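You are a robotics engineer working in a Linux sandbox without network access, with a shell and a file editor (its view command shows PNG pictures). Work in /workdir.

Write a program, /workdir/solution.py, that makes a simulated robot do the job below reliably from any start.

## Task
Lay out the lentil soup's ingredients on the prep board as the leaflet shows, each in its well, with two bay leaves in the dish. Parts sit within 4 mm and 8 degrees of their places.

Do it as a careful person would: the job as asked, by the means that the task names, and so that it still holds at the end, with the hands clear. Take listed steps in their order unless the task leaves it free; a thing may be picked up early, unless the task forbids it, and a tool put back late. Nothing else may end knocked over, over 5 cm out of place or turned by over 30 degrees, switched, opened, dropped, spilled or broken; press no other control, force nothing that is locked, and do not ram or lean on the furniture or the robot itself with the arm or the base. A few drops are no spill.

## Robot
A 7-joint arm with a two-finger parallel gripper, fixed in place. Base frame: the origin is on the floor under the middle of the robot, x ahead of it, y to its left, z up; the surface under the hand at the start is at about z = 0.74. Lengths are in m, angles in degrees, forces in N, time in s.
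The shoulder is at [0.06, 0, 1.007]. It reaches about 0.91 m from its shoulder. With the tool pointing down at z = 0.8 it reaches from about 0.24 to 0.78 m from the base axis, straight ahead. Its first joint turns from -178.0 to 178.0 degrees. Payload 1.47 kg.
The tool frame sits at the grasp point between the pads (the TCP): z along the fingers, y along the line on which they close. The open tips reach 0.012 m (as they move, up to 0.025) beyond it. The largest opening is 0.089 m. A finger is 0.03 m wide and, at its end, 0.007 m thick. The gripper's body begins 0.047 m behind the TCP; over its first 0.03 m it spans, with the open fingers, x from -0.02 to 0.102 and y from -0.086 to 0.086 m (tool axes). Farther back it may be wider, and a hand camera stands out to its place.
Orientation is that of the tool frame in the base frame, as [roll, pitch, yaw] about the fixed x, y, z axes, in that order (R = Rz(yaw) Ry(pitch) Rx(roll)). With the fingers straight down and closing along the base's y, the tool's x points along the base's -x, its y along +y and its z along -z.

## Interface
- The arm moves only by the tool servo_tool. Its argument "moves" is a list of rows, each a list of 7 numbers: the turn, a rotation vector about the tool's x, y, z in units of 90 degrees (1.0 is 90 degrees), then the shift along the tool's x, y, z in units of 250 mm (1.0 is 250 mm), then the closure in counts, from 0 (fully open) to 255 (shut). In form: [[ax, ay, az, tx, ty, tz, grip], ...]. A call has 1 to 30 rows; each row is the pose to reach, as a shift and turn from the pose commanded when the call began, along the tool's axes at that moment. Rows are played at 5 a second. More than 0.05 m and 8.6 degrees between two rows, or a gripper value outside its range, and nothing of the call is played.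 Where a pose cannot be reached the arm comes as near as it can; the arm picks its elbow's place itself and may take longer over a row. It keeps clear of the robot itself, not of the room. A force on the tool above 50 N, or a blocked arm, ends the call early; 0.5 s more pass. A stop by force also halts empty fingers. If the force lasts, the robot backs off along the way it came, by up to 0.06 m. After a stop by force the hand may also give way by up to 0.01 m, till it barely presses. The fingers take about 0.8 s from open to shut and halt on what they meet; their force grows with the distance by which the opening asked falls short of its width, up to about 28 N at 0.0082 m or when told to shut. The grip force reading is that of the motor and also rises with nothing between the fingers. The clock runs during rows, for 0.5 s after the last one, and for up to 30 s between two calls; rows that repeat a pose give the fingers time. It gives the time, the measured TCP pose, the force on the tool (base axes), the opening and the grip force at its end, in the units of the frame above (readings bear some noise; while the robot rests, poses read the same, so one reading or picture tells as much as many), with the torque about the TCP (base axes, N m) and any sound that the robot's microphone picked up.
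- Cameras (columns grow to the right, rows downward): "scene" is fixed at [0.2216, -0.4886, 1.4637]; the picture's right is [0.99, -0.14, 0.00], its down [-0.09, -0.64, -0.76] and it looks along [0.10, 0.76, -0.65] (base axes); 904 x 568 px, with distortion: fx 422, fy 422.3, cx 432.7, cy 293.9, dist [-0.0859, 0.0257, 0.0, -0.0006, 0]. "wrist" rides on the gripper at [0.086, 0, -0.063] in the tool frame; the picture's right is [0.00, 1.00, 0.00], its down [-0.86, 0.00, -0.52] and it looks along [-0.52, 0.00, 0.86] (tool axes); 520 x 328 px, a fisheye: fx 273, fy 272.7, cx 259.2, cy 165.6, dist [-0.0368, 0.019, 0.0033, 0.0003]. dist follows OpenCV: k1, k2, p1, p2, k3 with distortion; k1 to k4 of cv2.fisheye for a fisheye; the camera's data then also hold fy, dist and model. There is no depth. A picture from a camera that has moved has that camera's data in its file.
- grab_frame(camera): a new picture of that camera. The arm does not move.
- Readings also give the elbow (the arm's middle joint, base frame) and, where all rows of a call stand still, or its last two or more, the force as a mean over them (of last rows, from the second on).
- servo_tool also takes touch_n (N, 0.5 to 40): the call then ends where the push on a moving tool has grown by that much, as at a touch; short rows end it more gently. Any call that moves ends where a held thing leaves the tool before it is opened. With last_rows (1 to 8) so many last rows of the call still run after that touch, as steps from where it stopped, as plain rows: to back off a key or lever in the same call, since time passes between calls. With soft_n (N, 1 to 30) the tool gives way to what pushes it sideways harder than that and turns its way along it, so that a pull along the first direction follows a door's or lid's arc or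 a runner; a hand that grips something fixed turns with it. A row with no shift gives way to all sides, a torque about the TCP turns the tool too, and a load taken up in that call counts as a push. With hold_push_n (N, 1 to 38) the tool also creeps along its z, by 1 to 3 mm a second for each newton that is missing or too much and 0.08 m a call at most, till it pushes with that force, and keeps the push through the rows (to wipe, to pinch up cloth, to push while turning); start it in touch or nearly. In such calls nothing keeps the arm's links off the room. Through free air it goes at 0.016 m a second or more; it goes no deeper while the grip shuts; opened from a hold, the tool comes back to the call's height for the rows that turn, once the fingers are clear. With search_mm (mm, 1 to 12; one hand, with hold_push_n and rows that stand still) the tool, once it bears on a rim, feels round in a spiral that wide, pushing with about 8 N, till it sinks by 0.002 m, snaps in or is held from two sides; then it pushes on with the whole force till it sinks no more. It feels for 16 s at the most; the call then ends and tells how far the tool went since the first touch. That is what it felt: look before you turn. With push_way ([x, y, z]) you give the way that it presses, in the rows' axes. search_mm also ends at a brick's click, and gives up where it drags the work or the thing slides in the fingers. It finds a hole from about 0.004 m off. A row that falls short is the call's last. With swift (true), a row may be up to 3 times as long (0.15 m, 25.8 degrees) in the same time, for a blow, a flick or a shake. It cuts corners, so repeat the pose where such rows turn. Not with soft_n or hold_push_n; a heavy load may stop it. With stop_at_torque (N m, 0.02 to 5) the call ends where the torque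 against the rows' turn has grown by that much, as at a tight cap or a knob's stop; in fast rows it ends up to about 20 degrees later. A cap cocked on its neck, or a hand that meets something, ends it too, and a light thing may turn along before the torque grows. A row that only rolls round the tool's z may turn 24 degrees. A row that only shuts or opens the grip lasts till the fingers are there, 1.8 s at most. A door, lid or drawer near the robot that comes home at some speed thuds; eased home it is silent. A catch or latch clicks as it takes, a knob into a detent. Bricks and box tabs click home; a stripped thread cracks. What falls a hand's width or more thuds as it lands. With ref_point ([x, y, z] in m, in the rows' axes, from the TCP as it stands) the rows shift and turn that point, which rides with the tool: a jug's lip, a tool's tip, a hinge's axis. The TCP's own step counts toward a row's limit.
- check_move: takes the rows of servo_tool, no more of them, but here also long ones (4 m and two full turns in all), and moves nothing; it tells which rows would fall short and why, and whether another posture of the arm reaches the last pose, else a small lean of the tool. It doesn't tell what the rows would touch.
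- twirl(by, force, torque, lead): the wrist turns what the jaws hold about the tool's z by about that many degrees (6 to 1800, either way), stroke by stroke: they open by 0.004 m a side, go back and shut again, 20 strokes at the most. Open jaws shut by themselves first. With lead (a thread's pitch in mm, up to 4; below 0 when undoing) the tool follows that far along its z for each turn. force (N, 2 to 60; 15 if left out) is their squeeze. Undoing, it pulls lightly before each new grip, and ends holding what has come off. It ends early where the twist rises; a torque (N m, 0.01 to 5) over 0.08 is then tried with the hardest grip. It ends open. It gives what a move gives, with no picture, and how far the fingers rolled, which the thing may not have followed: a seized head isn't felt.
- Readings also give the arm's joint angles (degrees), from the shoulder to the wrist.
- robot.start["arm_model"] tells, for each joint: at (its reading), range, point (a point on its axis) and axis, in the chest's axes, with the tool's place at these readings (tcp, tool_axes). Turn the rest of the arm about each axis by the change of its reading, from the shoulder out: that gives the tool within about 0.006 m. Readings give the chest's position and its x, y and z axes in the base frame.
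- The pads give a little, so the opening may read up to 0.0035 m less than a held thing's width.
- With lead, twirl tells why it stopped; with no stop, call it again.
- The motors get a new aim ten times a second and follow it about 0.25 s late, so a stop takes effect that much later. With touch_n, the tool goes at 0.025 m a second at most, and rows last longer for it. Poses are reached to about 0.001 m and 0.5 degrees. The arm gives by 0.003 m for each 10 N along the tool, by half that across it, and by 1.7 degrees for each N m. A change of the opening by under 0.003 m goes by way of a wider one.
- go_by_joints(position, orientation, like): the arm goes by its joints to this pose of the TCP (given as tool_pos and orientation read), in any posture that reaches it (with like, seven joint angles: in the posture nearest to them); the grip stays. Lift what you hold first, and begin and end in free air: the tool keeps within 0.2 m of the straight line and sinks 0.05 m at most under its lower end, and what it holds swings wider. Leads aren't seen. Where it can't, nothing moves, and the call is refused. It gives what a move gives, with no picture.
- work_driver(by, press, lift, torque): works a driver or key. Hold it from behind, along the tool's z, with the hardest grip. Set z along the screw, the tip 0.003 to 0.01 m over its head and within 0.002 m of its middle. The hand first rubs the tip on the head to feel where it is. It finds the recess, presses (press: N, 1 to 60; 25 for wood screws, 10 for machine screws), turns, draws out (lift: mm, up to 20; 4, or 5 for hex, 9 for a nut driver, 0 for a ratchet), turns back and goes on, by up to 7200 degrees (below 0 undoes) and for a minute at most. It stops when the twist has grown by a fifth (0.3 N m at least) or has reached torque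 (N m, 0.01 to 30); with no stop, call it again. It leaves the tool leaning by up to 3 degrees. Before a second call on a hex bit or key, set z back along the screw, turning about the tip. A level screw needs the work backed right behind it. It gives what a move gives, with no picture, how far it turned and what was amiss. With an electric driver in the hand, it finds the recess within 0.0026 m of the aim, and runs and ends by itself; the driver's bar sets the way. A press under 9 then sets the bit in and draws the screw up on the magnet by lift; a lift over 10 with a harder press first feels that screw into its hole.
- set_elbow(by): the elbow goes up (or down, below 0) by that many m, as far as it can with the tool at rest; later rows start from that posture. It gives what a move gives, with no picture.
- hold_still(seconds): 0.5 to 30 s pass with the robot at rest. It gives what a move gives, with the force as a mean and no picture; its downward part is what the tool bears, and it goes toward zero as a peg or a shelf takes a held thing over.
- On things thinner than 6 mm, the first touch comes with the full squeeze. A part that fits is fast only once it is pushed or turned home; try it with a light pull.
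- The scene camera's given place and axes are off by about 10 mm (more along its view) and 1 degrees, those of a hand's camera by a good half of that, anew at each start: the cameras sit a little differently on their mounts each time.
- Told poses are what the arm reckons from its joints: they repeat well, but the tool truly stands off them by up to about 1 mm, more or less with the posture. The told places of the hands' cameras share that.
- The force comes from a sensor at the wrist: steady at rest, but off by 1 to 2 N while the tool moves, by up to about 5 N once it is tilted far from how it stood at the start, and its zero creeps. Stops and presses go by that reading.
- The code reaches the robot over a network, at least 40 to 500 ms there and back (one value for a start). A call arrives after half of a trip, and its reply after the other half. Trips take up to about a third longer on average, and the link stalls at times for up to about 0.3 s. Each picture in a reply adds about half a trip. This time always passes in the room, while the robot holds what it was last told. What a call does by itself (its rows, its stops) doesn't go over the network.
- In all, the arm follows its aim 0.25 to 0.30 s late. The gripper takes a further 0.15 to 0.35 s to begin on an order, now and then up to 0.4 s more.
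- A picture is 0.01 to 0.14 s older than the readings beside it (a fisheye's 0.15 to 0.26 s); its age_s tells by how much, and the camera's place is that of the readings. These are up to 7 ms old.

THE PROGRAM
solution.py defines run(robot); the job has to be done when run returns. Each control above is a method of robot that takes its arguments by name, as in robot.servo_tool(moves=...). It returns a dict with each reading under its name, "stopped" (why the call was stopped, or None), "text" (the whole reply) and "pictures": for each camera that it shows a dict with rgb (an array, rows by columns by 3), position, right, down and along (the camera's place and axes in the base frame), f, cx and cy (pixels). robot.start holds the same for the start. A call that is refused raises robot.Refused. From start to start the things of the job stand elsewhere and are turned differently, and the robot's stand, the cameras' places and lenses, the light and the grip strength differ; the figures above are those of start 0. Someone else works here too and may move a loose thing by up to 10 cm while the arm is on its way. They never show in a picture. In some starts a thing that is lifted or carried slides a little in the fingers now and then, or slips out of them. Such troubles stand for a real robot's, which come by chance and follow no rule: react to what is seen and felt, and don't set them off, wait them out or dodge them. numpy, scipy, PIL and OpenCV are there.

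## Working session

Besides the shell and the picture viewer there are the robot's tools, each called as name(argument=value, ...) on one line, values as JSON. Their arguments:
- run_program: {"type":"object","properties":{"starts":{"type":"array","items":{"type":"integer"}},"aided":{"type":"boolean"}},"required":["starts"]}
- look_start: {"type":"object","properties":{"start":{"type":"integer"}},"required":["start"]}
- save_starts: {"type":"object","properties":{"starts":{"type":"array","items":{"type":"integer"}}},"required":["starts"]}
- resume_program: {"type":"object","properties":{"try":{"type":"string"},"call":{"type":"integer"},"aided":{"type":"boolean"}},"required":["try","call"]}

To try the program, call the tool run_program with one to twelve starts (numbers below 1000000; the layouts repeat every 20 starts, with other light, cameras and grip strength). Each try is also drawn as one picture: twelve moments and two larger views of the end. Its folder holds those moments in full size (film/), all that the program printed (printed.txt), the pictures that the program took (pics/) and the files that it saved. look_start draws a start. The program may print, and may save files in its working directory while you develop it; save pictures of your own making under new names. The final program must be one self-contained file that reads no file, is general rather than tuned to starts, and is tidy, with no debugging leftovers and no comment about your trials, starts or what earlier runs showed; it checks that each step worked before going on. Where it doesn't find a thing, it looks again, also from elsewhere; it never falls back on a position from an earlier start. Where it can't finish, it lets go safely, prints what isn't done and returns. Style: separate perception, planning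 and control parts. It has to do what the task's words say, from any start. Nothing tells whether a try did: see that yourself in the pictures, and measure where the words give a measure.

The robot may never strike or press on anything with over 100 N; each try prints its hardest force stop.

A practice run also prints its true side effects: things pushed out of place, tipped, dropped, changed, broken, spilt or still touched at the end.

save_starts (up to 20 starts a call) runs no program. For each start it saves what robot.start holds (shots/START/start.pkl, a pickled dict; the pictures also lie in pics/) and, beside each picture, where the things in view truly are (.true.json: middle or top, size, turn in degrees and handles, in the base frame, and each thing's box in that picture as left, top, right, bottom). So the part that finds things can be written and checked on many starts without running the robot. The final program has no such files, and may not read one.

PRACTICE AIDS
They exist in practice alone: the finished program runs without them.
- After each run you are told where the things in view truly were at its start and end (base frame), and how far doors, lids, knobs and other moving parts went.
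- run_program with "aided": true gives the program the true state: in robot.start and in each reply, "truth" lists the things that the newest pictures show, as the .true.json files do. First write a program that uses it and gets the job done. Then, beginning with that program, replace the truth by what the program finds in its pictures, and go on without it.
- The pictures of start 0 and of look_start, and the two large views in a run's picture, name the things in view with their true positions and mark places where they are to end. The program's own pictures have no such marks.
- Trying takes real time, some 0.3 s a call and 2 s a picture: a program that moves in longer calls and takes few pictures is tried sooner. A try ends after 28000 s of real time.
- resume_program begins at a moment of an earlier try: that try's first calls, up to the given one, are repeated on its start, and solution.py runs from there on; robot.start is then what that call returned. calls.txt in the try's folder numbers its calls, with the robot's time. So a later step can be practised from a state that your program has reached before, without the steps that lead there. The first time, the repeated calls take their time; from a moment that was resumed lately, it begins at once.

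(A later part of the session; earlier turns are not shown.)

```bash
cd /workdir/dev && ls -la && wc -l p*.py && cat build.py && cat p0_geom.py p1_models.py
```

```text
total 2668
drwxr-xr-x 3 agent agent    4096 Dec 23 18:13 .
drwxr-xr-x 9 agent agent    4096 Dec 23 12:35 ..
-rw-r--r-- 1 agent agent   11149 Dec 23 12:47 a1.py
-rw-r--r-- 1 agent agent    4298 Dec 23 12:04 base.py
-rw-r--r-- 1 agent agent     306 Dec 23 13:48 build.py
-rw-r--r-- 1 agent agent     452 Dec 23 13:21 cal005.pkl
-rw-r--r-- 1 agent agent    2952 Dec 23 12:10 cal1.py
-rw-r--r-- 1 agent agent     504 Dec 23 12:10 cal16.npy
-rw-r--r-- 1 agent agent    6347 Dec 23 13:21 cals.pkl
-rw-r--r-- 1 agent agent    2067 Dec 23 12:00 cam.py
-rw-r--r-- 1 agent agent    1963 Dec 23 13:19 col.py
-rw-r--r-- 1 agent agent     741 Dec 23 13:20 col2.py
-rw-r--r-- 1 agent agent    1825 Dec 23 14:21 col3.py
-rw-r--r-- 1 agent agent 2402411 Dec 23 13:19 cols.pkl
-rw-r--r-- 1 agent agent    6980 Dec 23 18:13 dev_tail.py
-rw-r--r-- 1 agent agent    1196 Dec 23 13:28 dots.py
-rw-r--r-- 1 agent agent     879 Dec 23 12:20 ds.py
-rw-r--r-- 1 agent agent     854 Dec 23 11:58 e1.py
-rw-r--r-- 1 agent agent     941 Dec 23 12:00 e2.py
-rw-r--r-- 1 agent agent    1631 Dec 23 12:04 e3.py
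-rw-r--r-- 1 agent agent     864 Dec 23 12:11 e4.py
-rw-r--r-- 1 agent agent    2532 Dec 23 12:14 e5.py
-rw-r--r-- 1 agent agent     696 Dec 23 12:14 exp.py
-rw-r--r-- 1 agent agent     386 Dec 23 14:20 l3.py
-rw-r--r-- 1 agent agent     476 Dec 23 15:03 l4.py
-rw-r--r-- 1 agent agent    3517 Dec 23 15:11 lib.py
-rw-r--r-- 1 agent agent     345 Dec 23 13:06 look1.py
-rw-r--r-- 1 agent agent     559 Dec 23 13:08 look2.py
drwxr-xr-x 2 agent agent    4096 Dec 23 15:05 old1
-rw-r--r-- 1 agent agent    3933 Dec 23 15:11 p0_geom.py
-rw-r--r-- 1 agent agent    2937 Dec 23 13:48 p1_models.py
-rw-r--r-- 1 agent agent    8023 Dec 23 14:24 p1_shapes.py
-rw-r--r-- 1 agent agent   11004 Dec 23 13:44 p2_fit.bak
-rw-r--r-- 1 agent agent   11031 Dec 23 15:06 p2_fit.py
-rw-r--r-- 1 agent agent    3417 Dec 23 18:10 p2_marks.py
-rw-r--r-- 1 agent agent   14671 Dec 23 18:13 p2_scene.py
-rw-r--r-- 1 agent agent    5965 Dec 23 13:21 p2_view.py
-rw-r--r-- 1 agent agent    9966 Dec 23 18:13 p3_moves.py
-rw-r--r-- 1 agent agent    4815 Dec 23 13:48 p3_plan.py
-rw-r--r-- 1 agent agent   16474 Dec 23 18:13 p4_control.py
-rw-r--r-- 1 agent agent    3612 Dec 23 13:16 shp.py
-rw-r--r-- 1 agent agent    1473 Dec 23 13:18 shp2.py
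-rw-r--r-- 1 agent agent     439 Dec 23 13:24 shp3.py
-rw-r--r-- 1 agent agent     880 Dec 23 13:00 slides.py
-rw-r--r-- 1 agent agent    1747 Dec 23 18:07 summ.py
-rw-r--r-- 1 agent agent     564 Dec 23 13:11 t1.py
-rw-r--r-- 1 agent agent     825 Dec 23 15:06 t10.py
-rw-r--r-- 1 agent agent     816 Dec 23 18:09 t11.py
-rw-r--r-- 1 agent agent     639 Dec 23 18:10 t12.py
-rw-r--r-- 1 agent agent    1189 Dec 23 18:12 t13.py
-rw-r--r-- 1 agent agent     737 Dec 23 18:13 t14.py
-rw-r--r-- 1 agent agent    1204 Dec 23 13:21 t2.py
-rw-r--r-- 1 agent agent     641 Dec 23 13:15 t3.py
-rw-r--r-- 1 agent agent    1411 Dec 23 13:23 t4.py
-rw-r--r-- 1 agent agent    2062 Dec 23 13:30 t5.py
-rw-r--r-- 1 agent agent     690 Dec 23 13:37 t6.py
-rw-r--r-- 1 agent agent    1955 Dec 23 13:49 t7.py
-rw-r--r-- 1 agent agent     812 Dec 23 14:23 t8.py
-rw-r--r-- 1 agent agent    1222 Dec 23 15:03 t9.py
-rw-r--r-- 1 agent agent    3003 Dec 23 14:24 x1.py
  121 p0_geom.py
   68 p1_models.py
  157 p1_shapes.py
  205 p2_fit.py
   62 p2_marks.py
  269 p2_scene.py
  120 p2_view.py
  162 p3_moves.py
   95 p3_plan.py
  356 p4_control.py
 1615 total
import sys
parts=['p0_geom.py','p1_models.py','p1_shapes.py','p2_view.py','p2_fit.py','p2_marks.py','p2_scene.py','p3_plan.py','p3_moves.py','p4_control.py']
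s=''.join(open('/workdir/dev/'+p).read() for p in parts+sys.argv[1:])
open('/workdir/solution.py','w').write(s); print(len(s.splitlines()),'lines')
"""Lays out the lentil soup's ingredients on the prep board, in the leaflet's order.

Perception fits models of the board and the things to the hand camera's pictures.  Planning chooses
grasps, viewpoints and routes over a height map.  Control moves each part, looks whether it sits in its
place, and finds it and moves it again where it doesn't.
"""

import collections
import contextlib
import functools
import itertools

import cv2
import numpy as np
from scipy import ndimage
from scipy.interpolate import CubicSpline
from scipy.spatial.transform import Rotation

# =============================================================================
# Geometry.  Poses are 4 x 4 matrices; lengths are in m and angles in degrees.
# =============================================================================

MM = 0.001
EX, EY, EZ = np.eye(3)


def unit(v):
    return v / np.maximum(np.linalg.norm(v, axis=-1, keepdims=True), 1e-12)


def turn(vector):
    """The rotation matrix of a rotation vector."""
    return Rotation.from_rotvec(np.asarray(vector, float), degrees=True).as_matrix()


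def turn_vector(matrix):
    return Rotation.from_matrix(matrix).as_rotvec(degrees=True)


def pose(position=(0, 0, 0), rotation=None, yaw=0.0):
    matrix = np.eye(4)
    matrix[:3, :3] = turn(EZ * yaw) if rotation is None else rotation
    matrix[:3, 3] = position
    return matrix


def inverse(matrix):
    return np.linalg.inv(matrix)


def apply(matrix, points):
    return np.asarray(points, float) @ matrix[:3, :3].T + matrix[:3, 3]


def carried(matrices, points):
    """The same points at each of these poses."""
    return points @ matrices[:, :3, :3].transpose(0, 2, 1) + matrices[:, None, :3, 3]


def shifted(matrix, shift):
    return pose(matrix[:3, 3] + shift, matrix[:3, :3])


def wrap(angle):
    return (angle + 180.0) % 360.0 - 180.0


def bearing(v):
    return np.degrees(np.arctan2(v[..., 1], v[..., 0]))


def heading(angle):
    return np.array([np.cos(np.radians(angle)), np.sin(np.radians(angle)), 0.0])


def angle_between(a, b):
    return np.degrees(np.arccos(np.clip(np.sum(unit(a) * unit(b), -1), -1, 1)))


def turn_between(a, b):
    """The least rotation that takes one direction into another."""
    return turn(unit(np.cross(a, b)) * angle_between(a, b))


def gap(a, b):
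    """How far two poses are apart: distance and angle."""
    return np.linalg.norm(a[:3, 3] - b[:3, 3]), np.linalg.norm(turn_vector(a[:3, :3].T @ b[:3, :3]))


FINGERS_DOWN = np.diag([1.0, -1.0, -1.0])


def hand_rotation(spin, lean=0.0, toward=0.0):
    """Fingers down, camera on the side of the bearing spin; then the fingers lean toward a bearing."""
    return turn(np.cross(heading(toward), EZ) * lean) @ turn(EZ * spin) @ FINGERS_DOWN


def wrist_roll(tools):
    """The roll of the wrist that tool poses ask for; 0 with the camera facing the arm's base from beyond."""
    x, z = tools[..., :3, 0], tools[..., :3, 2]
    level = x[..., :2] + z[..., :2] * (x[..., 2] / (1 - z[..., 2]))[..., None]
    return wrap(bearing(level) - bearing(tools[..., :2, 3]))


def blend(a, b, shares):
    """Tool poses from a to b, rolling the way that keeps the wrist off its stops."""
    ends = []
    for tool in (a, b):
        z = tool[:3, 2]
        ends.append(np.r_[tool[:3, 3], unit(np.cross(-EZ, z)) * angle_between(-EZ, z),
                          bearing(tool[:3, 3]) + wrist_roll(tool)])
    states = ends[0] + np.outer(shares, ends[1] - ends[0])
    return np.array([pose(s[:3], turn(s[3:6]) @ turn(EZ * s[6]) @ FINGERS_DOWN) for s in states])


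def path_steps(a, b, shift, angle):
    """Tool poses from a (left out) to b, no farther apart than this shift and angle."""
    probe = blend(a, b, np.linspace(0, 1, 9))
    distance, sweep = np.sum([gap(p, q) for p, q in zip(probe, probe[1:])], 0)
    count = int(np.ceil(max(1, distance / shift, sweep / angle)))
    return blend(a, b, np.arange(1, count + 1) / count)


# =============================================================================
# The kit: the board's drawing, and the shapes and colours of the things.
# =============================================================================

TABLE_HEIGHT = 0.740
BOARD_HALF = (0.180, 0.125)
BOARD_THICKNESS = 0.020
WELL_DEPTH = 0.012
SLATE_HALF = (0.440, 0.170)
SLATE_THICKNESS = 0.012
BOARD_HEIGHT = TABLE_HEIGHT + SLATE_THICKNESS + BOARD_THICKNESS

# Wells as (x, y, half length, half width, corner radius) in mm, in the leaflet's order.  The board's
# frame has its origin in the middle of the top face and its y toward the leaflet.
WELLS = {name: np.array(figures) * MM for name, figures in {
    "jar": (-135, 82, 29, 29, 29),
    "coriander": (100, 82, 21, 21, 21),
    "cumin": (25, 82, 21, 21, 21),
    "oregano": (-50, 82, 21, 21, 21),
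    "tomato": (-62, 0, 28.5, 28.5, 28.5),
    "onion": (-135, 0, 25, 25, 25),
    "first potato": (8, 6, 27, 27, 27),
    "second potato": (78, 16, 27, 27, 27),
    "squash": (27, -82, 45, 26, 0),
    "sausage": (-100, -82, 70, 19, 0),
    "dish": (127, -70, 42, 42, 42)}.items()}
LEAF_PLACES = {"first leaf": (0.127, -0.059, -0.006), "second leaf": (0.127, -0.081, -0.006)}
RACK_SLOTS = (-0.020, 0.020)


def box_distance(points, half, corner=0.0):
    """The signed distance of points of a plane from a rectangle with rounded corners."""
    q = np.abs(points[..., :2]) - half + corner
    return np.linalg.norm(np.maximum(q, 0), axis=-1) + np.minimum(q.max(-1), 0) - corner


def ground_height(points):
    """The height of board, slate or table under points of the board's frame."""
    on_board = box_distance(points, BOARD_HALF) < 0
    height = np.where(box_distance(points, SLATE_HALF) < 0, 0.0, -SLATE_THICKNESS) - BOARD_THICKNESS * ~on_board
    for well in WELLS.values():
        height[box_distance(points[..., :2] - well[:2], well[2:4], well[4]) < 0] = -WELL_DEPTH
    return height


def ring(count):
    angles = np.linspace(0, 2 * np.pi, count, endpoint=False)
    return np.c_[np.cos(angles), np.sin(angles), np.zeros(count)]


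def board_edges():
    """Points on the edges of the board's top face, with the directions that lead off the face."""
    points, normals = [], []
    for figures, sign in [(w, -1) for w in WELLS.values()] + [(np.r_[0, 0, BOARD_HALF, 0], 1)]:
        middle, half = np.r_[figures[:2], 0], np.r_[figures[2:4], 0]
        if figures[4]:
            outward = ring(32)
            points.append(middle + outward * half)
            normals.append(sign * outward)
            continue
        for outward in ring(4):
            along = np.cross(EZ, outward)
            shares = np.linspace(-0.88, 0.88, int(abs(along @ half) / 0.005) + 2)
            points.append(middle + (outward + np.outer(shares, along)) * half)
            normals.append(np.tile(sign * outward, (len(shares), 1)))
    return np.vstack(points) - EZ * 0.5 * MM, np.vstack(normals)
```

```bash
cd /workdir/dev && cat p1_shapes.py p2_view.py p2_fit.py p2_marks.py
```

```text
class Shape:
    """A thing's skin: a grid of points in mm whose rows are closed loops, with a paint for each point.

    Overlapping runs of rows make convex pieces.  A label is a disc on the top face: radius, height and the paint round it.
    """

    def __init__(self, grid, paints, run=None, label=None, dots=None):
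        self.grid = grid = grid * MM
        run = run or len(grid)
        self.pieces = [grid[first:first + run].reshape(-1, 3) for first in range(0, len(grid) - run + 1, run // 2)]
        self.label = label and (lathe([label[:2]], 40)[0] * MM, label[2])
        self.dots = dots
        self.cloud = ndimage.zoom(np.concatenate([grid, grid[:, :1]], 1), (3, 4, 1), order=1).reshape(-1, 3)
        self.low, self.high = grid.min((0, 1)), grid.max((0, 1))
        self.corners = grid.reshape(-1, 3)[np.unique(np.argmax(grid.reshape(-1, 3) @ directions(120).T, axis=0))]
        beside = np.roll(grid, -1, 1)
        middles = ((grid + beside)[1:] + (grid + beside)[:-1]).reshape(-1, 3) / 4
        facets = np.cross(beside[1:] - grid[:-1], beside[:-1] - grid[1:]).reshape(-1, 3) / 2
        areas = np.linalg.norm(facets, axis=1)
        chosen = np.random.default_rng(0).permutation(np.searchsorted(
            np.cumsum(areas), (np.arange(SKIN_SPOTS) + 0.5) * areas.sum() / SKIN_SPOTS))
        self.spots = middles[chosen]
        self.normals = unit(facets[chosen]) * np.sign(np.sum(facets * middles))
        self.spot_paints = np.broadcast_to(paints, grid.shape[:2])[1:].ravel()[chosen]
        self.paints = tuple(sorted(set(self.spot_paints) - {ANY}))


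# Small marks on a skin: their places and size, and the mix of red, green and blue in which they stand out.
Dots = collections.namedtuple("Dots", "points size mix")
SKIN_SPOTS = 600
ANY = "any"


def directions(count):
    """Directions spread evenly over the sphere."""
    height, angle = np.linspace(-1, 1, count), np.arange(count) * np.pi * (3 - np.sqrt(5))
    return np.c_[np.sqrt(1 - height ** 2)[:, None] * np.c_[np.cos(angle), np.sin(angle)], height]


def lathe(profile, count=47):
    """The grid of a body turned about z, from rows of (radius, height)."""
    profile = np.array(profile, float)
    return profile[:, None, :1] * ring(count) + profile[:, None, 1:] * EZ


def smooth(rows, count):
    """A smooth curve through the rows."""
    return CubicSpline(np.linspace(0, 1, len(rows)), rows)(np.linspace(0, 1, count))


def turned(*rows, label=None):
    """A body turned about z, from rows of (radius, height, the paint that leads up to them)."""
    profile, paints = [rows[0][:2]], [rows[0][2]]
    for before, row in zip(rows, rows[1:]):
        count = int(np.hypot(row[0] - before[0], row[1] - before[1]) / 4) + 1
        profile += list(np.linspace(before[:2], row[:2], count + 1)[1:])
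        paints += [row[2]] * count
    return Shape(lathe(profile), np.array(paints)[:, None], label=label)


def tin(paint):
    return turned((0, -19, ANY), (19, -19, ANY), (19.8, -18, paint), (19.8, 18, paint), (18.7, 19, paint),
                  (15, 19, paint), (0, 19, ANY), label=(14.9, 19, paint))


def bulb(profile, paint, crown):
    return Shape(lathe(np.maximum(smooth(profile, 31), (0, -21.5))), paint, dots=crown)


def potato():
    """A lumpy body whose radius is a polynomial of the direction."""
    angles = np.linspace(0, np.pi, 31)
    way = lathe(np.c_[np.sin(angles), -np.cos(angles)])
    powers = [p for p in itertools.product(range(5), repeat=3) if sum(p) in (3, 4)]
    terms = (1.0, -3.0, -2.2, 2.4, -3.9, 4.3, 0.6, -0.7, 0.1, 2.9, -0.3, 1.6, -3.0, 0.3, 1.4, 0.0, -2.1, 4.8, 0.2,
             -4.7, 5.1, 0.1, -0.3, 0.2, 4.6)
    eyes = [(-16.4, -16.2, 0.2), (2.2, -20.0, 2.6), (-4.7, 20.3, 3.0), (-14.4, 14.6, 6.8), (-15.8, -12.0, 10.7),
            (6.9, 17.0, 10.2), (16.3, 9.5, 12.6), (10.3, -11.6, 16.1)]
    radius = 21 + sum(term * np.prod(way ** power, -1) for term, power in zip(terms, powers))
    return Shape(way * radius[..., None], "potato", dots=Dots(np.array(eyes) * MM, 1.3 * MM, (-1, 0, 0)))


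def sausage():
    """Bent, with the tied tip toward -x and the outer side toward +y."""
    stations = [(0, -58.5), (7.9, -57), (11.6, -53), *[(13.8, x) for x in range(-44, 52, 10)],
                (13.6, 57), (10.3, 60), (0, 61)]
    grid = lathe(stations, 23)[..., [2, 0, 1]]
    angle, radius = grid[..., 0] / 290, 290 + grid[..., 1]
    return Shape(np.dstack([radius * np.sin(angle), radius * np.cos(angle) - 287.3, grid[..., 2]]), "sausage", 4)


def squash():
    """A wedge of a hollow fruit along x, lying on one cut face, with the other toward -y."""
    steps, angles = np.linspace(0, np.pi, 25), np.radians(np.linspace(0, 78, 11))
    x, arc = -41.3 * np.cos(steps), np.c_[np.cos(angles), 0.97 * np.sin(angles)]
    outer = (smooth([49.7, 46.6, 41.5, 40.3, 44.8], 25) * np.sin(steps))[:, None, None] * arc
    inner = 21 * np.sqrt(np.maximum(1 - (x / 26) ** 2, 0))[:, None, None] * arc[::-2]
    faces = [np.linspace(a, b, 5, axis=1)[:, 1:-1] for a, b in ((outer[:, -1], inner[:, 0]), (inner[:, -1], outer[:, 0]))]
    loops = np.concatenate([outer, faces[0], inner, faces[1]], 1) + (-20.7, -20)
    paints = ["rind"] * 10 + ["flesh"] * 4 + [ANY] * 5 + ["flesh"] * 4
    return Shape(np.dstack([np.broadcast_to(x[:, None], loops.shape[:2]), loops]), paints, 5)


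def leaf():
    """Flat, with the stalk toward -x."""
    half = smooth([1.0, 7.0, 9.8, 10.3, 9.1, 5.6, 0.7], 25)[:, None]
    loops = np.broadcast_arrays(np.linspace(-30, 30, 25)[:, None], half * ring(16)[:, 0], 0.6 * ring(16)[:, 1])
    return Shape(np.dstack(loops), "leaf")


def rack():
    """The block with two slots that the leaves stand in."""
    corners = np.array([(-1, -1), (1, -1), (1, 1), (-1, 1), (-1, -1)]) * (39.8, 19.8)
    loop = np.vstack([np.linspace(a, b, 6, endpoint=False) for a, b in zip(corners, corners[1:])])
    rows = [(1, z) for z in np.linspace(-13, 13, 5)] + [(scale, 13) for scale in (0.75, 0.5, 0.25, 0)]
    return Shape(np.array([np.c_[loop * scale, np.full(len(loop), z)] for scale, z in [(0, -13)] + rows]), "wood")


SHAPES = {
    "jar": turned((0, -43, ANY), (25, -43, ANY), (28, -40, "lentils"), (28, 24, "lentils"), (28, 31, ANY),
                  (27.8, 41.5, "gold"), (26.4, 42.8, "gold"), (22, 42.8, "gold"), (0, 42.8, "paper"), label=(22, 42.8, "gold")),
    "coriander": tin("yellow"),
    "cumin": tin("blue"),
    "oregano": tin("green"),
    "paprika": tin("red"),
    "tomato": bulb([(0, -21), (12.5, -21.3), (23, -14), (25.9, -1), (21.6, 12), (11.5, 19.5), (0, 20.8)],
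                   "tomato", Dots(EZ[None] * 20.3 * MM, 2 * MM, (0, 1, -0.6))),
    "onion": bulb([(0, -21.5), (11.5, -20), (19.7, -11.5), (24.7, 0), (22.4, 12.7), (12.5, 21.2), (0, 22.5)],
                  "onion", Dots(EZ[None] * 24 * MM, 2.5 * MM, (-1, 0, 0))),
    "potato": potato(),
    "squash": squash(),
    "sausage": sausage(),
    "dish": turned((0, -14.5, ANY), (32, -14.5, ANY), (34, -10, "china"), (46.7, 12, "china"), (46.7, 13.6, "china"),
                   (44, 13.6, "china"), (33, -10.5, "china"), (0, -10.5, "china")),
    "leaf": leaf(),
    "rack": rack()}

# Paints as ranges of hue (degrees), saturation and lightness, with the slate as the neutral grey.
PAINTS = {
    "blue": ((-145, -80), (0.14, 2.0), (-3, 0.5)),
    "red": ((0, 10), (0.50, 1.25), (-3, 1)),
    "tomato": ((8, 36), (0.90, 2.0), (-3, 1)),
    "potato": ((10, 31), (0.60, 1.0), (-3, 1)),
    "sausage": ((19, 44), (0.62, 1.45), (-3, 1)),
    "onion": ((46, 63), (0.22, 0.55), (-0.8, 2)),
    "lentils": ((48, 66), (0.22, 0.65), (-1.0, 1)),
    "wood": ((45, 68), (0.40, 0.95), (-1.2, 1)),
    "flesh": ((61, 70), (0.66, 1.2), (-1.0, 1)),
    "gold": ((66, 77), (0.52, 1.4), (-1.2, 2)),
    "yellow": ((71, 87), (0.70, 3.0), (-2, 2)),
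    "leaf": ((69, 90), (0.17, 0.45), (-1.0, 1)),
    "rind": ((73, 118), (0.18, 0.70), (-3, -0.45)),
    "green": ((86, 138), (0.42, 1.3), (-3, 1)),
    "paper": ((45, 70), (0.07, 0.22), (-0.3, 2)),
    "china": ((-180, 180), (0.0, 0.10), (0.25, 2))}


# =============================================================================
# Perception: pictures, and fitting shapes to them.
# =============================================================================

def nudge(step):
    """The pose of a small shift (the first three figures) and turn (the last three)."""
    return pose(step[:3], turn(step[3:6]))


CAMERA_SPREAD = np.array([0.007, 0.007, 0.012, 0.8, 0.8, 0.8])  # how far a camera may sit off its told place


class Camera:
    """What is learnt about a camera: the error of its told place, and how it shows the slate's grey."""

    def __init__(self):
        self.error, self.grey = np.zeros(6), np.full(3, 75.0)


class View:
    """One picture, with the camera that took it."""

    def __init__(self, picture, camera):
        axes = np.array([picture[key] for key in ("right", "down", "along")]).T
        self.told = pose(picture["position"], Rotation.from_matrix(axes).as_matrix())
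        self.camera, self.maps = camera, {}
        self.focal = np.array([picture["f"], picture.get("fy", picture["f"])])
        self.middle = np.array([picture["cx"], picture["cy"]])
        self.dist = np.array(picture.get("dist", np.zeros(5)), float)
        self.fisheye = picture.get("model") == "fisheye"
        self.rgb = np.asarray(picture["rgb"], np.float32)
        self.usable = np.zeros(self.rgb.shape[:2], np.float32)
        self.usable[2:-2, 2:-2] = 1

    @property
    def eye(self):
        return apply(self.told, self.camera.error[:3])

    def colours(self):
        """Hue, saturation and lightness of each pixel."""
        logs = np.log((cv2.GaussianBlur(self.rgb, (0, 0), 0.7) + 4) / (self.camera.grey + 4).astype(np.float32))
        a, b = logs[..., 0] - logs[..., 1], logs[..., 1] - logs[..., 2]
        return np.degrees(np.arctan2(b, a)), np.hypot(a, b), logs.mean(-1)

    def likeness(self, *paints):
        """How much each pixel looks like one of these paints, from 0 to 1."""
        if paints not in self.maps and len(paints) > 1:
            self.maps[paints] = np.max([self.likeness(paint) for paint in paints], axis=0)
        elif paints not in self.maps:
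            hue, saturation, lightness = (np.maximum(np.maximum(low - value, value - high), 0)
                                          for value, (low, high) in zip(self.colours, PAINTS[paints[0]]))
            off = (np.radians(hue) * self.colours[1]) ** 2 + saturation ** 2 + (lightness / 5) ** 2
            self.maps[paints] = 1 / (1 + (off / 0.035 ** 2) ** 2)
        return self.maps[paints]

    def project(self, points, change=0.0):
        """The pixels of points of the base frame; far outside for points that the lens can't see."""
        q = apply(inverse(self.told @ nudge(self.camera.error + change)), points)
        radius = np.maximum(np.hypot(q[..., 0], q[..., 1]), 1e-9)
        angle, k = np.arctan2(radius, q[..., 2]), self.dist
        if self.fisheye:
            bent = angle * np.polyval([k[3], k[2], k[1], k[0], 1], angle ** 2)
        else:
            bent = np.tan(angle) * np.polyval([k[4], k[1], k[0], 1], np.tan(angle) ** 2)
        bent = np.where(angle < (1.3 if self.fisheye else 1.0), bent, 20)
        return q[..., :2] * (bent / radius)[..., None] * self.focal + self.middle

    def mask_hand(self, tool, opening):
        """Marks the pixels that show the fingers as not usable."""
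        for low, high in hand_boxes(opening)[:10]:
            corners = np.array(list(itertools.product(*zip(low, high))))
            hull = cv2.convexHull(self.project(apply(tool, corners)).astype(np.int32))
            cv2.fillConvexPoly(self.usable, hull, 0)


def sample(image, pixels):
    """The image's values at pixels, interpolated; 0 outside of it."""
    flat = pixels.reshape(-1, 2).astype(np.float32)
    padded = np.zeros((len(flat) // 1024 + 1, 1024, 2), np.float32)
    padded.reshape(-1, 2)[:len(flat)] = flat
    values = cv2.remap(image, padded, None, cv2.INTER_LINEAR)
    return values.reshape(-1, *image.shape[2:])[:len(flat)].reshape(pixels.shape[:-1] + image.shape[2:])


def level_grid(middle, half, pitch):
    """A level grid of points round a middle point, rows by columns by 3."""
    x, y = np.meshgrid(*[np.arange(-round(h / pitch), round(h / pitch) + 1) * pitch for h in half])
    return np.stack([x, y, np.zeros_like(x)], -1) + middle


def board_candidates(view, middle, half, pitch, count):
    """Rough poses of the board at a given height, the best first, by matching its drawing."""
    grid = level_grid(middle, (half, half), pitch)
    pixels = view.project(grid)
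    colour = np.log(sample(view.rgb, pixels) + 10)
    seen = sample(view.usable, pixels) > 0.99
    features = np.dstack([colour[..., 0], 2 * (colour[..., 0] - colour[..., 2])])
    features[~seen] = np.median(features[seen], axis=0)
    patch = level_grid(np.zeros(3), (0.26, 0.26), pitch)
    found = []
    for yaw in range(0, 360, 4):
        local = patch @ turn(EZ * yaw)
        inside, height = box_distance(local, BOARD_HALF), ground_height(local)
        score = 0
        for channel, drawing, where in ((0, inside < 0, inside < 0.035), (1, inside < 0, inside < 0.035),
                                        (0, height == 0, inside < -0.008)):
            weights = where.astype(np.float32)
            match = cv2.matchTemplate(features[..., channel], drawing.astype(np.float32), cv2.TM_CCOEFF_NORMED,
                                      mask=weights)
            score = score + np.clip(np.nan_to_num(match, posinf=0, neginf=0), -1, 1) / 3
        row, column = np.unravel_index(score.argmax(), score.shape)
        found.append((score.max(), pose(grid[row + len(patch) // 2, column + len(patch) // 2], yaw=yaw)))
    kept = []
    for score, board in sorted(found, key=lambda item: -item[0]):
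        if all(gap(board, other)[0] > 0.15 for _, other in kept):
            kept.append((score, board))
    return kept[:count]


class Trace:
    """Where one picture shows edges near the expected outline of a shape."""

    def __init__(self, view, place, points, normals, reach, paints):
        pixels = view.project(apply(place, points))
        offsets = np.arange(-reach - 3, reach + 3.1, 0.5)
        lines = pixels[:, None] + offsets[:, None] * normals[:, None]
        usable = ndimage.minimum_filter1d(sample(view.usable, lines), 7, axis=1) > 0.99
        keep = usable[:, len(offsets) // 2]
        light = (sample(view.rgb, lines) / 255) ** GAMMA
        slopes = ndimage.gaussian_filter1d(light, 1.3, axis=1, order=1)
        brightness = ndimage.uniform_filter1d(light.mean(-1), 13, axis=1) + 0.01
        if paints:
            inner, outer = (sample(view.likeness(*paints), lines + side * normals[:, None]) for side in (-2, 2))
            size, credit = np.linalg.norm(slopes, axis=-1), (0.1 + 0.9 * inner) * (1 - 0.7 * outer)
        else:
            size, credit = -slopes[..., 0], 1.0
        before, here, after = size[:, :-2], size[:, 1:-1], size[:, 2:]
        peak = (here > before) & (here >= after) & usable[:, 1:-1] & (np.abs(offsets[1:-1]) <= reach)
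        contrast = (np.maximum(here, 0) * (credit / brightness)[:, 1:-1] * peak) ** 2
        self.view, self.points, self.normals, self.pixels = view, points[keep], normals[keep], pixels[keep]
        self.offsets = (offsets[1:-1] + 0.25 * peak * (before - after) / np.minimum(before - 2 * here + after, -1e-6))[keep]
        self.weights = (contrast / (contrast.max(1, keepdims=True, initial=0) + FAINT_EDGE ** 2))[keep]

    def rates(self, place, with_camera=False):
        """How the outline moves along its normals with the shape's pose and the camera's error."""
        sizes = np.array([1e-5] * 3 + [1e-3] * 3)
        moved = [self.view.project(apply(place @ nudge(step), self.points)) for step in np.diag(sizes)]
        if with_camera:
            moved += [self.view.project(apply(place, self.points), step) for step in np.diag(CAMERA_SPREAD / 1000)]
            sizes = np.r_[sizes, CAMERA_SPREAD / 1000]
        return np.sum((np.array(moved) - self.pixels) * self.normals, -1).T / sizes

    def pull(self, expected, blur):
        """For each point, the offset of the edges near the expected offset, and how sure that is."""
        weights = self.weights * np.exp(-0.5 * ((self.offsets - expected[:, None]) / blur) ** 2)
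        total = weights.sum(1)
        return np.sum(weights * self.offsets, 1) / (total + 1e-12), total / (total + 0.15)

    def support(self):
        """For each point, whether an edge lies on it."""
        return np.any((self.weights > 0.2) & (np.abs(self.offsets) < 1.0), axis=1)


GAMMA = 1.9
FAINT_EDGE = 0.025
EDGE_ERROR = 1.0


def solve_edges(traces, rates, reach, stiffness, lead):
    """The step that lays outlines on their edges, against a stiffness that draws the step toward -lead."""
    step = np.zeros(len(lead))
    for blur in np.geomspace(max(reach / 2, 0.8), max(reach / 6, 0.6), 6):
        matrix, vector = stiffness.copy(), -stiffness @ lead
        for trace, rate in zip(traces, rates):
            offsets, sure = trace.pull(rate @ step, blur)
            weighted = rate.T * sure / max(EDGE_ERROR, blur) ** 2
            matrix += weighted @ rate
            vector += weighted @ offsets
        step = np.linalg.solve(matrix, vector)
    return step


def trace_board(view, board, reach):
    points, outward = board_edges()
    placed, outward = apply(board, points), outward @ board[:3, :3].T
    pixels = view.project(placed)
    normals = unit(view.project(placed + 1e-4 * np.cross(outward, EZ)) - pixels) @ [[0, 1], [-1, 0]]
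    normals *= np.sign(np.sum(normals * (view.project(placed + 1e-4 * outward) - pixels), 1, keepdims=True))
    return Trace(view, board, points, normals, reach, None)


def fit_board(views, board, spread, reaches, with_camera=False):
    """The board's pose and the share of its edges that bear it out; can also correct the camera's error."""
    error = views[0].camera.error
    stiffness = np.diag(np.r_[spread, CAMERA_SPREAD if with_camera else []] ** -2.0)
    lead = np.r_[np.zeros(6), error if with_camera else []]
    for reach in reaches:
        traces = [trace_board(view, board, reach) for view in views]
        step = solve_edges(traces, [trace.rates(board, with_camera) for trace in traces], reach, stiffness, lead)
        board, lead = board @ nudge(step), lead + step
        if with_camera:
            error += step[6:]
    return board, np.concatenate([trace.support() for trace in traces])


def loop_normals(pixels):
    """The outward normals of a closed loop of pixels."""
    normals = unit(np.roll(pixels, -1, 0) - np.roll(pixels, 1, 0)) @ [[0, 1], [-1, 0]]
    return normals * np.sign(np.sum(normals * (pixels - pixels.mean(0))))


def outline(shape, place, view, spacing=3.0):
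    """Points of a shape that lie on its outline in a picture, and the outline's normals there."""
    loops, hulls = [], []
    for piece in shape.pieces:
        pixels = view.project(apply(place, piece)).astype(np.float32)
        order = cv2.convexHull(pixels, returnPoints=False)[:, 0]
        hulls.append(pixels[order])
        order = np.r_[order, order[0]]
        lengths = np.r_[0, np.cumsum(np.linalg.norm(np.diff(pixels[order], axis=0), axis=1))]
        stops = np.linspace(0, lengths[-1], int(np.clip(lengths[-1] / spacing, 12, 120)), endpoint=False)
        loops.append(np.transpose([np.interp(stops, lengths, column) for column in piece[order].T]))
    points, normals = [], []
    for index, loop in enumerate(loops):
        pixels = view.project(apply(place, loop))
        others = hulls[:index] + hulls[index + 1:]
        free = np.array([all(cv2.pointPolygonTest(hull, tuple(pixel), True) < 0.3 for hull in others) for pixel in pixels])
        points.append(loop[free])
        normals.append(loop_normals(pixels)[free])
    return np.vstack(points), np.vstack(normals)


def trace_shape(shape, place, view, reach, hidden):
    """The traces of a shape's outline and label in a picture, without the points that other things hide."""
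    points, normals = outline(shape, place, view)
    lines = [(points, normals, shape.paints)]
    if shape.label and angle_between(place[:3, 2], view.eye - apply(place, shape.label[0][0])) < 65:
        points, paint = shape.label
        lines.append((points, -loop_normals(view.project(apply(place, points))), (paint,)))
    free = [~hidden(apply(place, points), view.eye) for points, _, _ in lines]
    return [Trace(view, place, points[ok], normals[ok], reach, paints) for (points, normals, paints), ok in zip(lines, free)]


def paint_scores(shape, places, views, count=SKIN_SPOTS, hidden=None):
    """For each pose, the share of the skin that shows its paints, and the share of its surroundings that does."""
    spots, corners = carried(places, shape.spots[:count]), carried(places, shape.corners)
    normals = shape.normals[:count] @ places[:, :3, :3].transpose(0, 2, 1)
    paints, ways, sums = shape.spot_paints[:count], ring(12)[:, :2], np.zeros((4, len(places)))
    for view in views:
        pixels = view.project(spots)
        like = np.full(pixels.shape[:2], 0.6)
        for paint in shape.paints:
            like[:, paints == paint] = sample(view.likeness(paint), pixels[:, paints == paint])
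        weights = np.maximum(np.sum(normals * unit(view.eye - spots), -1), 0) * sample(view.usable, pixels)
        if hidden:
            weights *= ~hidden(spots, view.eye)
        pixels = view.project(corners)
        rim = np.take_along_axis(pixels, (pixels @ ways.T).argmax(1)[..., None], 1) + 4.5 * ways
        rim = np.hstack([rim, (rim + np.roll(rim, 1, 1)) / 2])
        seen = sample(view.usable, rim)
        beside = seen * sample(view.likeness(*shape.paints), rim)
        sums += [np.sum(weights * like, 1), weights.sum(1), beside.sum(1), seen.sum(1)]
    return sums[0] / (sums[1] + 0.01 * count), sums[2] / (sums[3] + 1)


def scatter(places, spread, count, random):
    """Copies of poses, shifted and turned at random about the base's axes."""
    copies = np.repeat(places, count, 0)
    steps = random.normal(size=(len(copies), 6)) * spread
    copies[:, :3, :3] = turn(steps[:, 3:]) @ copies[:, :3, :3]
    copies[:, :3, 3] += steps[:, :3]
    return copies


def search_pose(shape, views, seeds, spread, hidden=None):
    """The pose near one of the seeds at which the shape's paints match the pictures best."""
    random, places = np.random.default_rng(0), np.array(seeds)
    for scale, keep, copies, count in ((1, 12, 20, 150), (0.6, 8, 20, 300), (0.35, 4, 25, 300), (0.2, 1, 0, 600)):
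        own, beside = paint_scores(shape, places, views, count, hidden)
        order = np.argsort(beside - own)[:keep]
        places = np.vstack([places[order], scatter(places[order], np.multiply(spread, scale), copies, random)])
    return places[0]


# A fitted pose; its quality is the share of the outline that lies on edges times that of the skin in its paint.
Fit = collections.namedtuple("Fit", "place quality")


def best_fit(fits):
    return max(fits, key=lambda fit: fit.quality)


def fit_shape(shape, views, place, spread, hidden, axes=np.eye(3), reaches=(5, 3, 2)):
    """Lays a shape's outline on the edges in the pictures; the spread is along and about the given axes."""
    into = np.kron(np.eye(2), place[:3, :3].T @ axes)
    stiffness, lead = into @ np.diag(np.array(spread, float) ** -2) @ into.T, np.zeros(6)
    for reach in reaches:
        traces = [trace for view in views for trace in trace_shape(shape, place, view, reach, hidden)]
        step = solve_edges(traces, [trace.rates(place) for trace in traces], reach, stiffness, lead)
        place, lead = place @ nudge(step), lead + step
    support = np.concatenate([trace.support() for trace in traces])
    own, _ = paint_scores(shape, place[None], views, hidden=hidden)
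    return Fit(place, own[0] * support.sum() / (len(support) + 3))


def rough_poses(shape, view, cells, postures, count):
    """Poses on these ground points, in one of the postures, at which the shape's paints show best."""
    lifts = -np.min(postures[:, 2] @ shape.spots.T, axis=1)
    like = ndimage.maximum_filter(cv2.blur(view.likeness(*shape.paints) * view.usable, (5, 5)), 21)
    shown = sample(like, view.project(cells + EZ * np.median(lifts)))
    cell, posture = np.nonzero(np.tile(shown > 0.5, (len(postures), 1)).T)
    chosen = np.random.default_rng(0).permutation(len(cell))[:15000]
    places = np.tile(np.eye(4), (len(chosen), 1, 1))
    places[:, :3, :3] = postures[posture[chosen]]
    places[:, :3, 3] = cells[cell[chosen]] + np.outer(lifts[posture[chosen]], EZ)
    own, beside = paint_scores(shape, places, [view], 100)
    places, groups = places[np.argsort(beside - own)], []
    while len(places) and len(groups) < count:
        near = np.linalg.norm(places[:, :3, 3] - places[0, :3, 3], axis=1) < 0.03
        groups.append(places[near][:150])
        places = places[~near]
    return groups


FAINT_DOT = 0.07


def dot_map(shape, place, view):
    """How much each pixel inside a shape's outline looks like one of its dots."""
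    inside = np.zeros_like(view.usable)
    cv2.fillConvexPoly(inside, cv2.convexHull(view.project(apply(place, 0.93 * shape.corners)).astype(np.int32)), 1)
    inside *= view.usable
    size = shape.dots.size * view.focal[0] / np.linalg.norm(view.eye - place[:3, 3])
    shade = np.log(view.rgb + 8) @ np.float32(shape.dots.mix) * inside
    fine, coarse = (cv2.GaussianBlur(shade, (0, 0), s) / (cv2.GaussianBlur(inside, (0, 0), s) + 1e-3)
                    for s in (0.8 * size, 3 * size))
    return (fine - coarse) * inside


def dot_scores(shape, places, views, maps):
    """For each pose, above 0 where the shape's dots show in the pictures, and below where they should and don't."""
    dots, sums = carried(places, shape.dots.points), 0
    for view, shown in zip(views, maps):
        pixels = view.project(dots)
        facing = np.sum(unit(dots - places[:, None, :3, 3]) * unit(view.eye - dots), -1)
        weights = np.clip((facing - 0.25) / 0.3, 0, 1) * sample(view.usable, pixels)
        sums = sums + np.array([np.sum(weights * (sample(shown, pixels) - FAINT_DOT), 1), weights.sum(1)])
    return sums[0] / (sums[1] + 0.25 * len(views) * np.sqrt(len(shape.dots.points)))


def turns_to_dots(shape, place, views, rotations, spread, count):
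    """A few poses near these rotations, well apart, at which the shape's dots match best; each with its score."""
    maps, random = [dot_map(shape, place, view) for view in views], np.random.default_rng(0)
    seeds = np.tile(place, (len(rotations), 1, 1))
    seeds[:, :3, :3] = rotations
    seeds, found = seeds[np.argsort(-dot_scores(shape, seeds, views, maps))], []
    while len(seeds) and len(found) < count:
        best, dots = seeds[:1], carried(seeds, shape.dots.points)
        for scale in (1, 0.4, 0.15):
            places = np.vstack([best, scatter(best, np.r_[0, 0, 0, spread] * scale, 100, random)])
            scores = dot_scores(shape, places, views, maps)
            best = places[[scores.argmax()]]
        found.append((best[0], scores.max()))
        seeds = seeds[np.linalg.norm(dots - dots[0], axis=-1).mean(1) > 0.010]
    return found


def turn_to_label(shape, place, views):
    """The pose turned about its axis, by a right angle at most, so that x runs along the label's lines."""
    radius, _, height = shape.label[0][0]
    grid = level_grid(EZ * height, (radius, radius), 0.5 * MM)
    inside = np.hypot(grid[..., 0], grid[..., 1]) < radius - 1.5 * MM
    ink = np.zeros(inside.sum())
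    for view in views:
        pixels = view.project(apply(place, grid))
        if angle_between(place[:3, 2], view.eye - place[:3, 3]) < 55 and sample(view.usable, pixels[inside]).min() > 0.99:
            shade = np.log(sample(view.rgb, pixels).mean(-1) + 8)
            ink += cv2.morphologyEx(shade, cv2.MORPH_BLACKHAT, np.ones((9, 9)))[inside]
    ink -= ink.mean()
    angles, lines = np.arange(-90, 90), np.arange(-radius, radius, 0.7 * MM)
    near = np.exp(-(((grid[inside] @ turn(np.outer(angles, EZ))[:, :, 1].T)[..., None] - lines) / (0.8 * MM)) ** 2)
    scores = np.sum(np.einsum("k,kal->al", ink, near) ** 2 / (near.sum(0) + 1), axis=1)
    clear = scores.max() > 2 * np.median(scores) and ink.std() > 0.03
    return place @ pose(yaw=angles[scores.argmax()]) if clear else place
```

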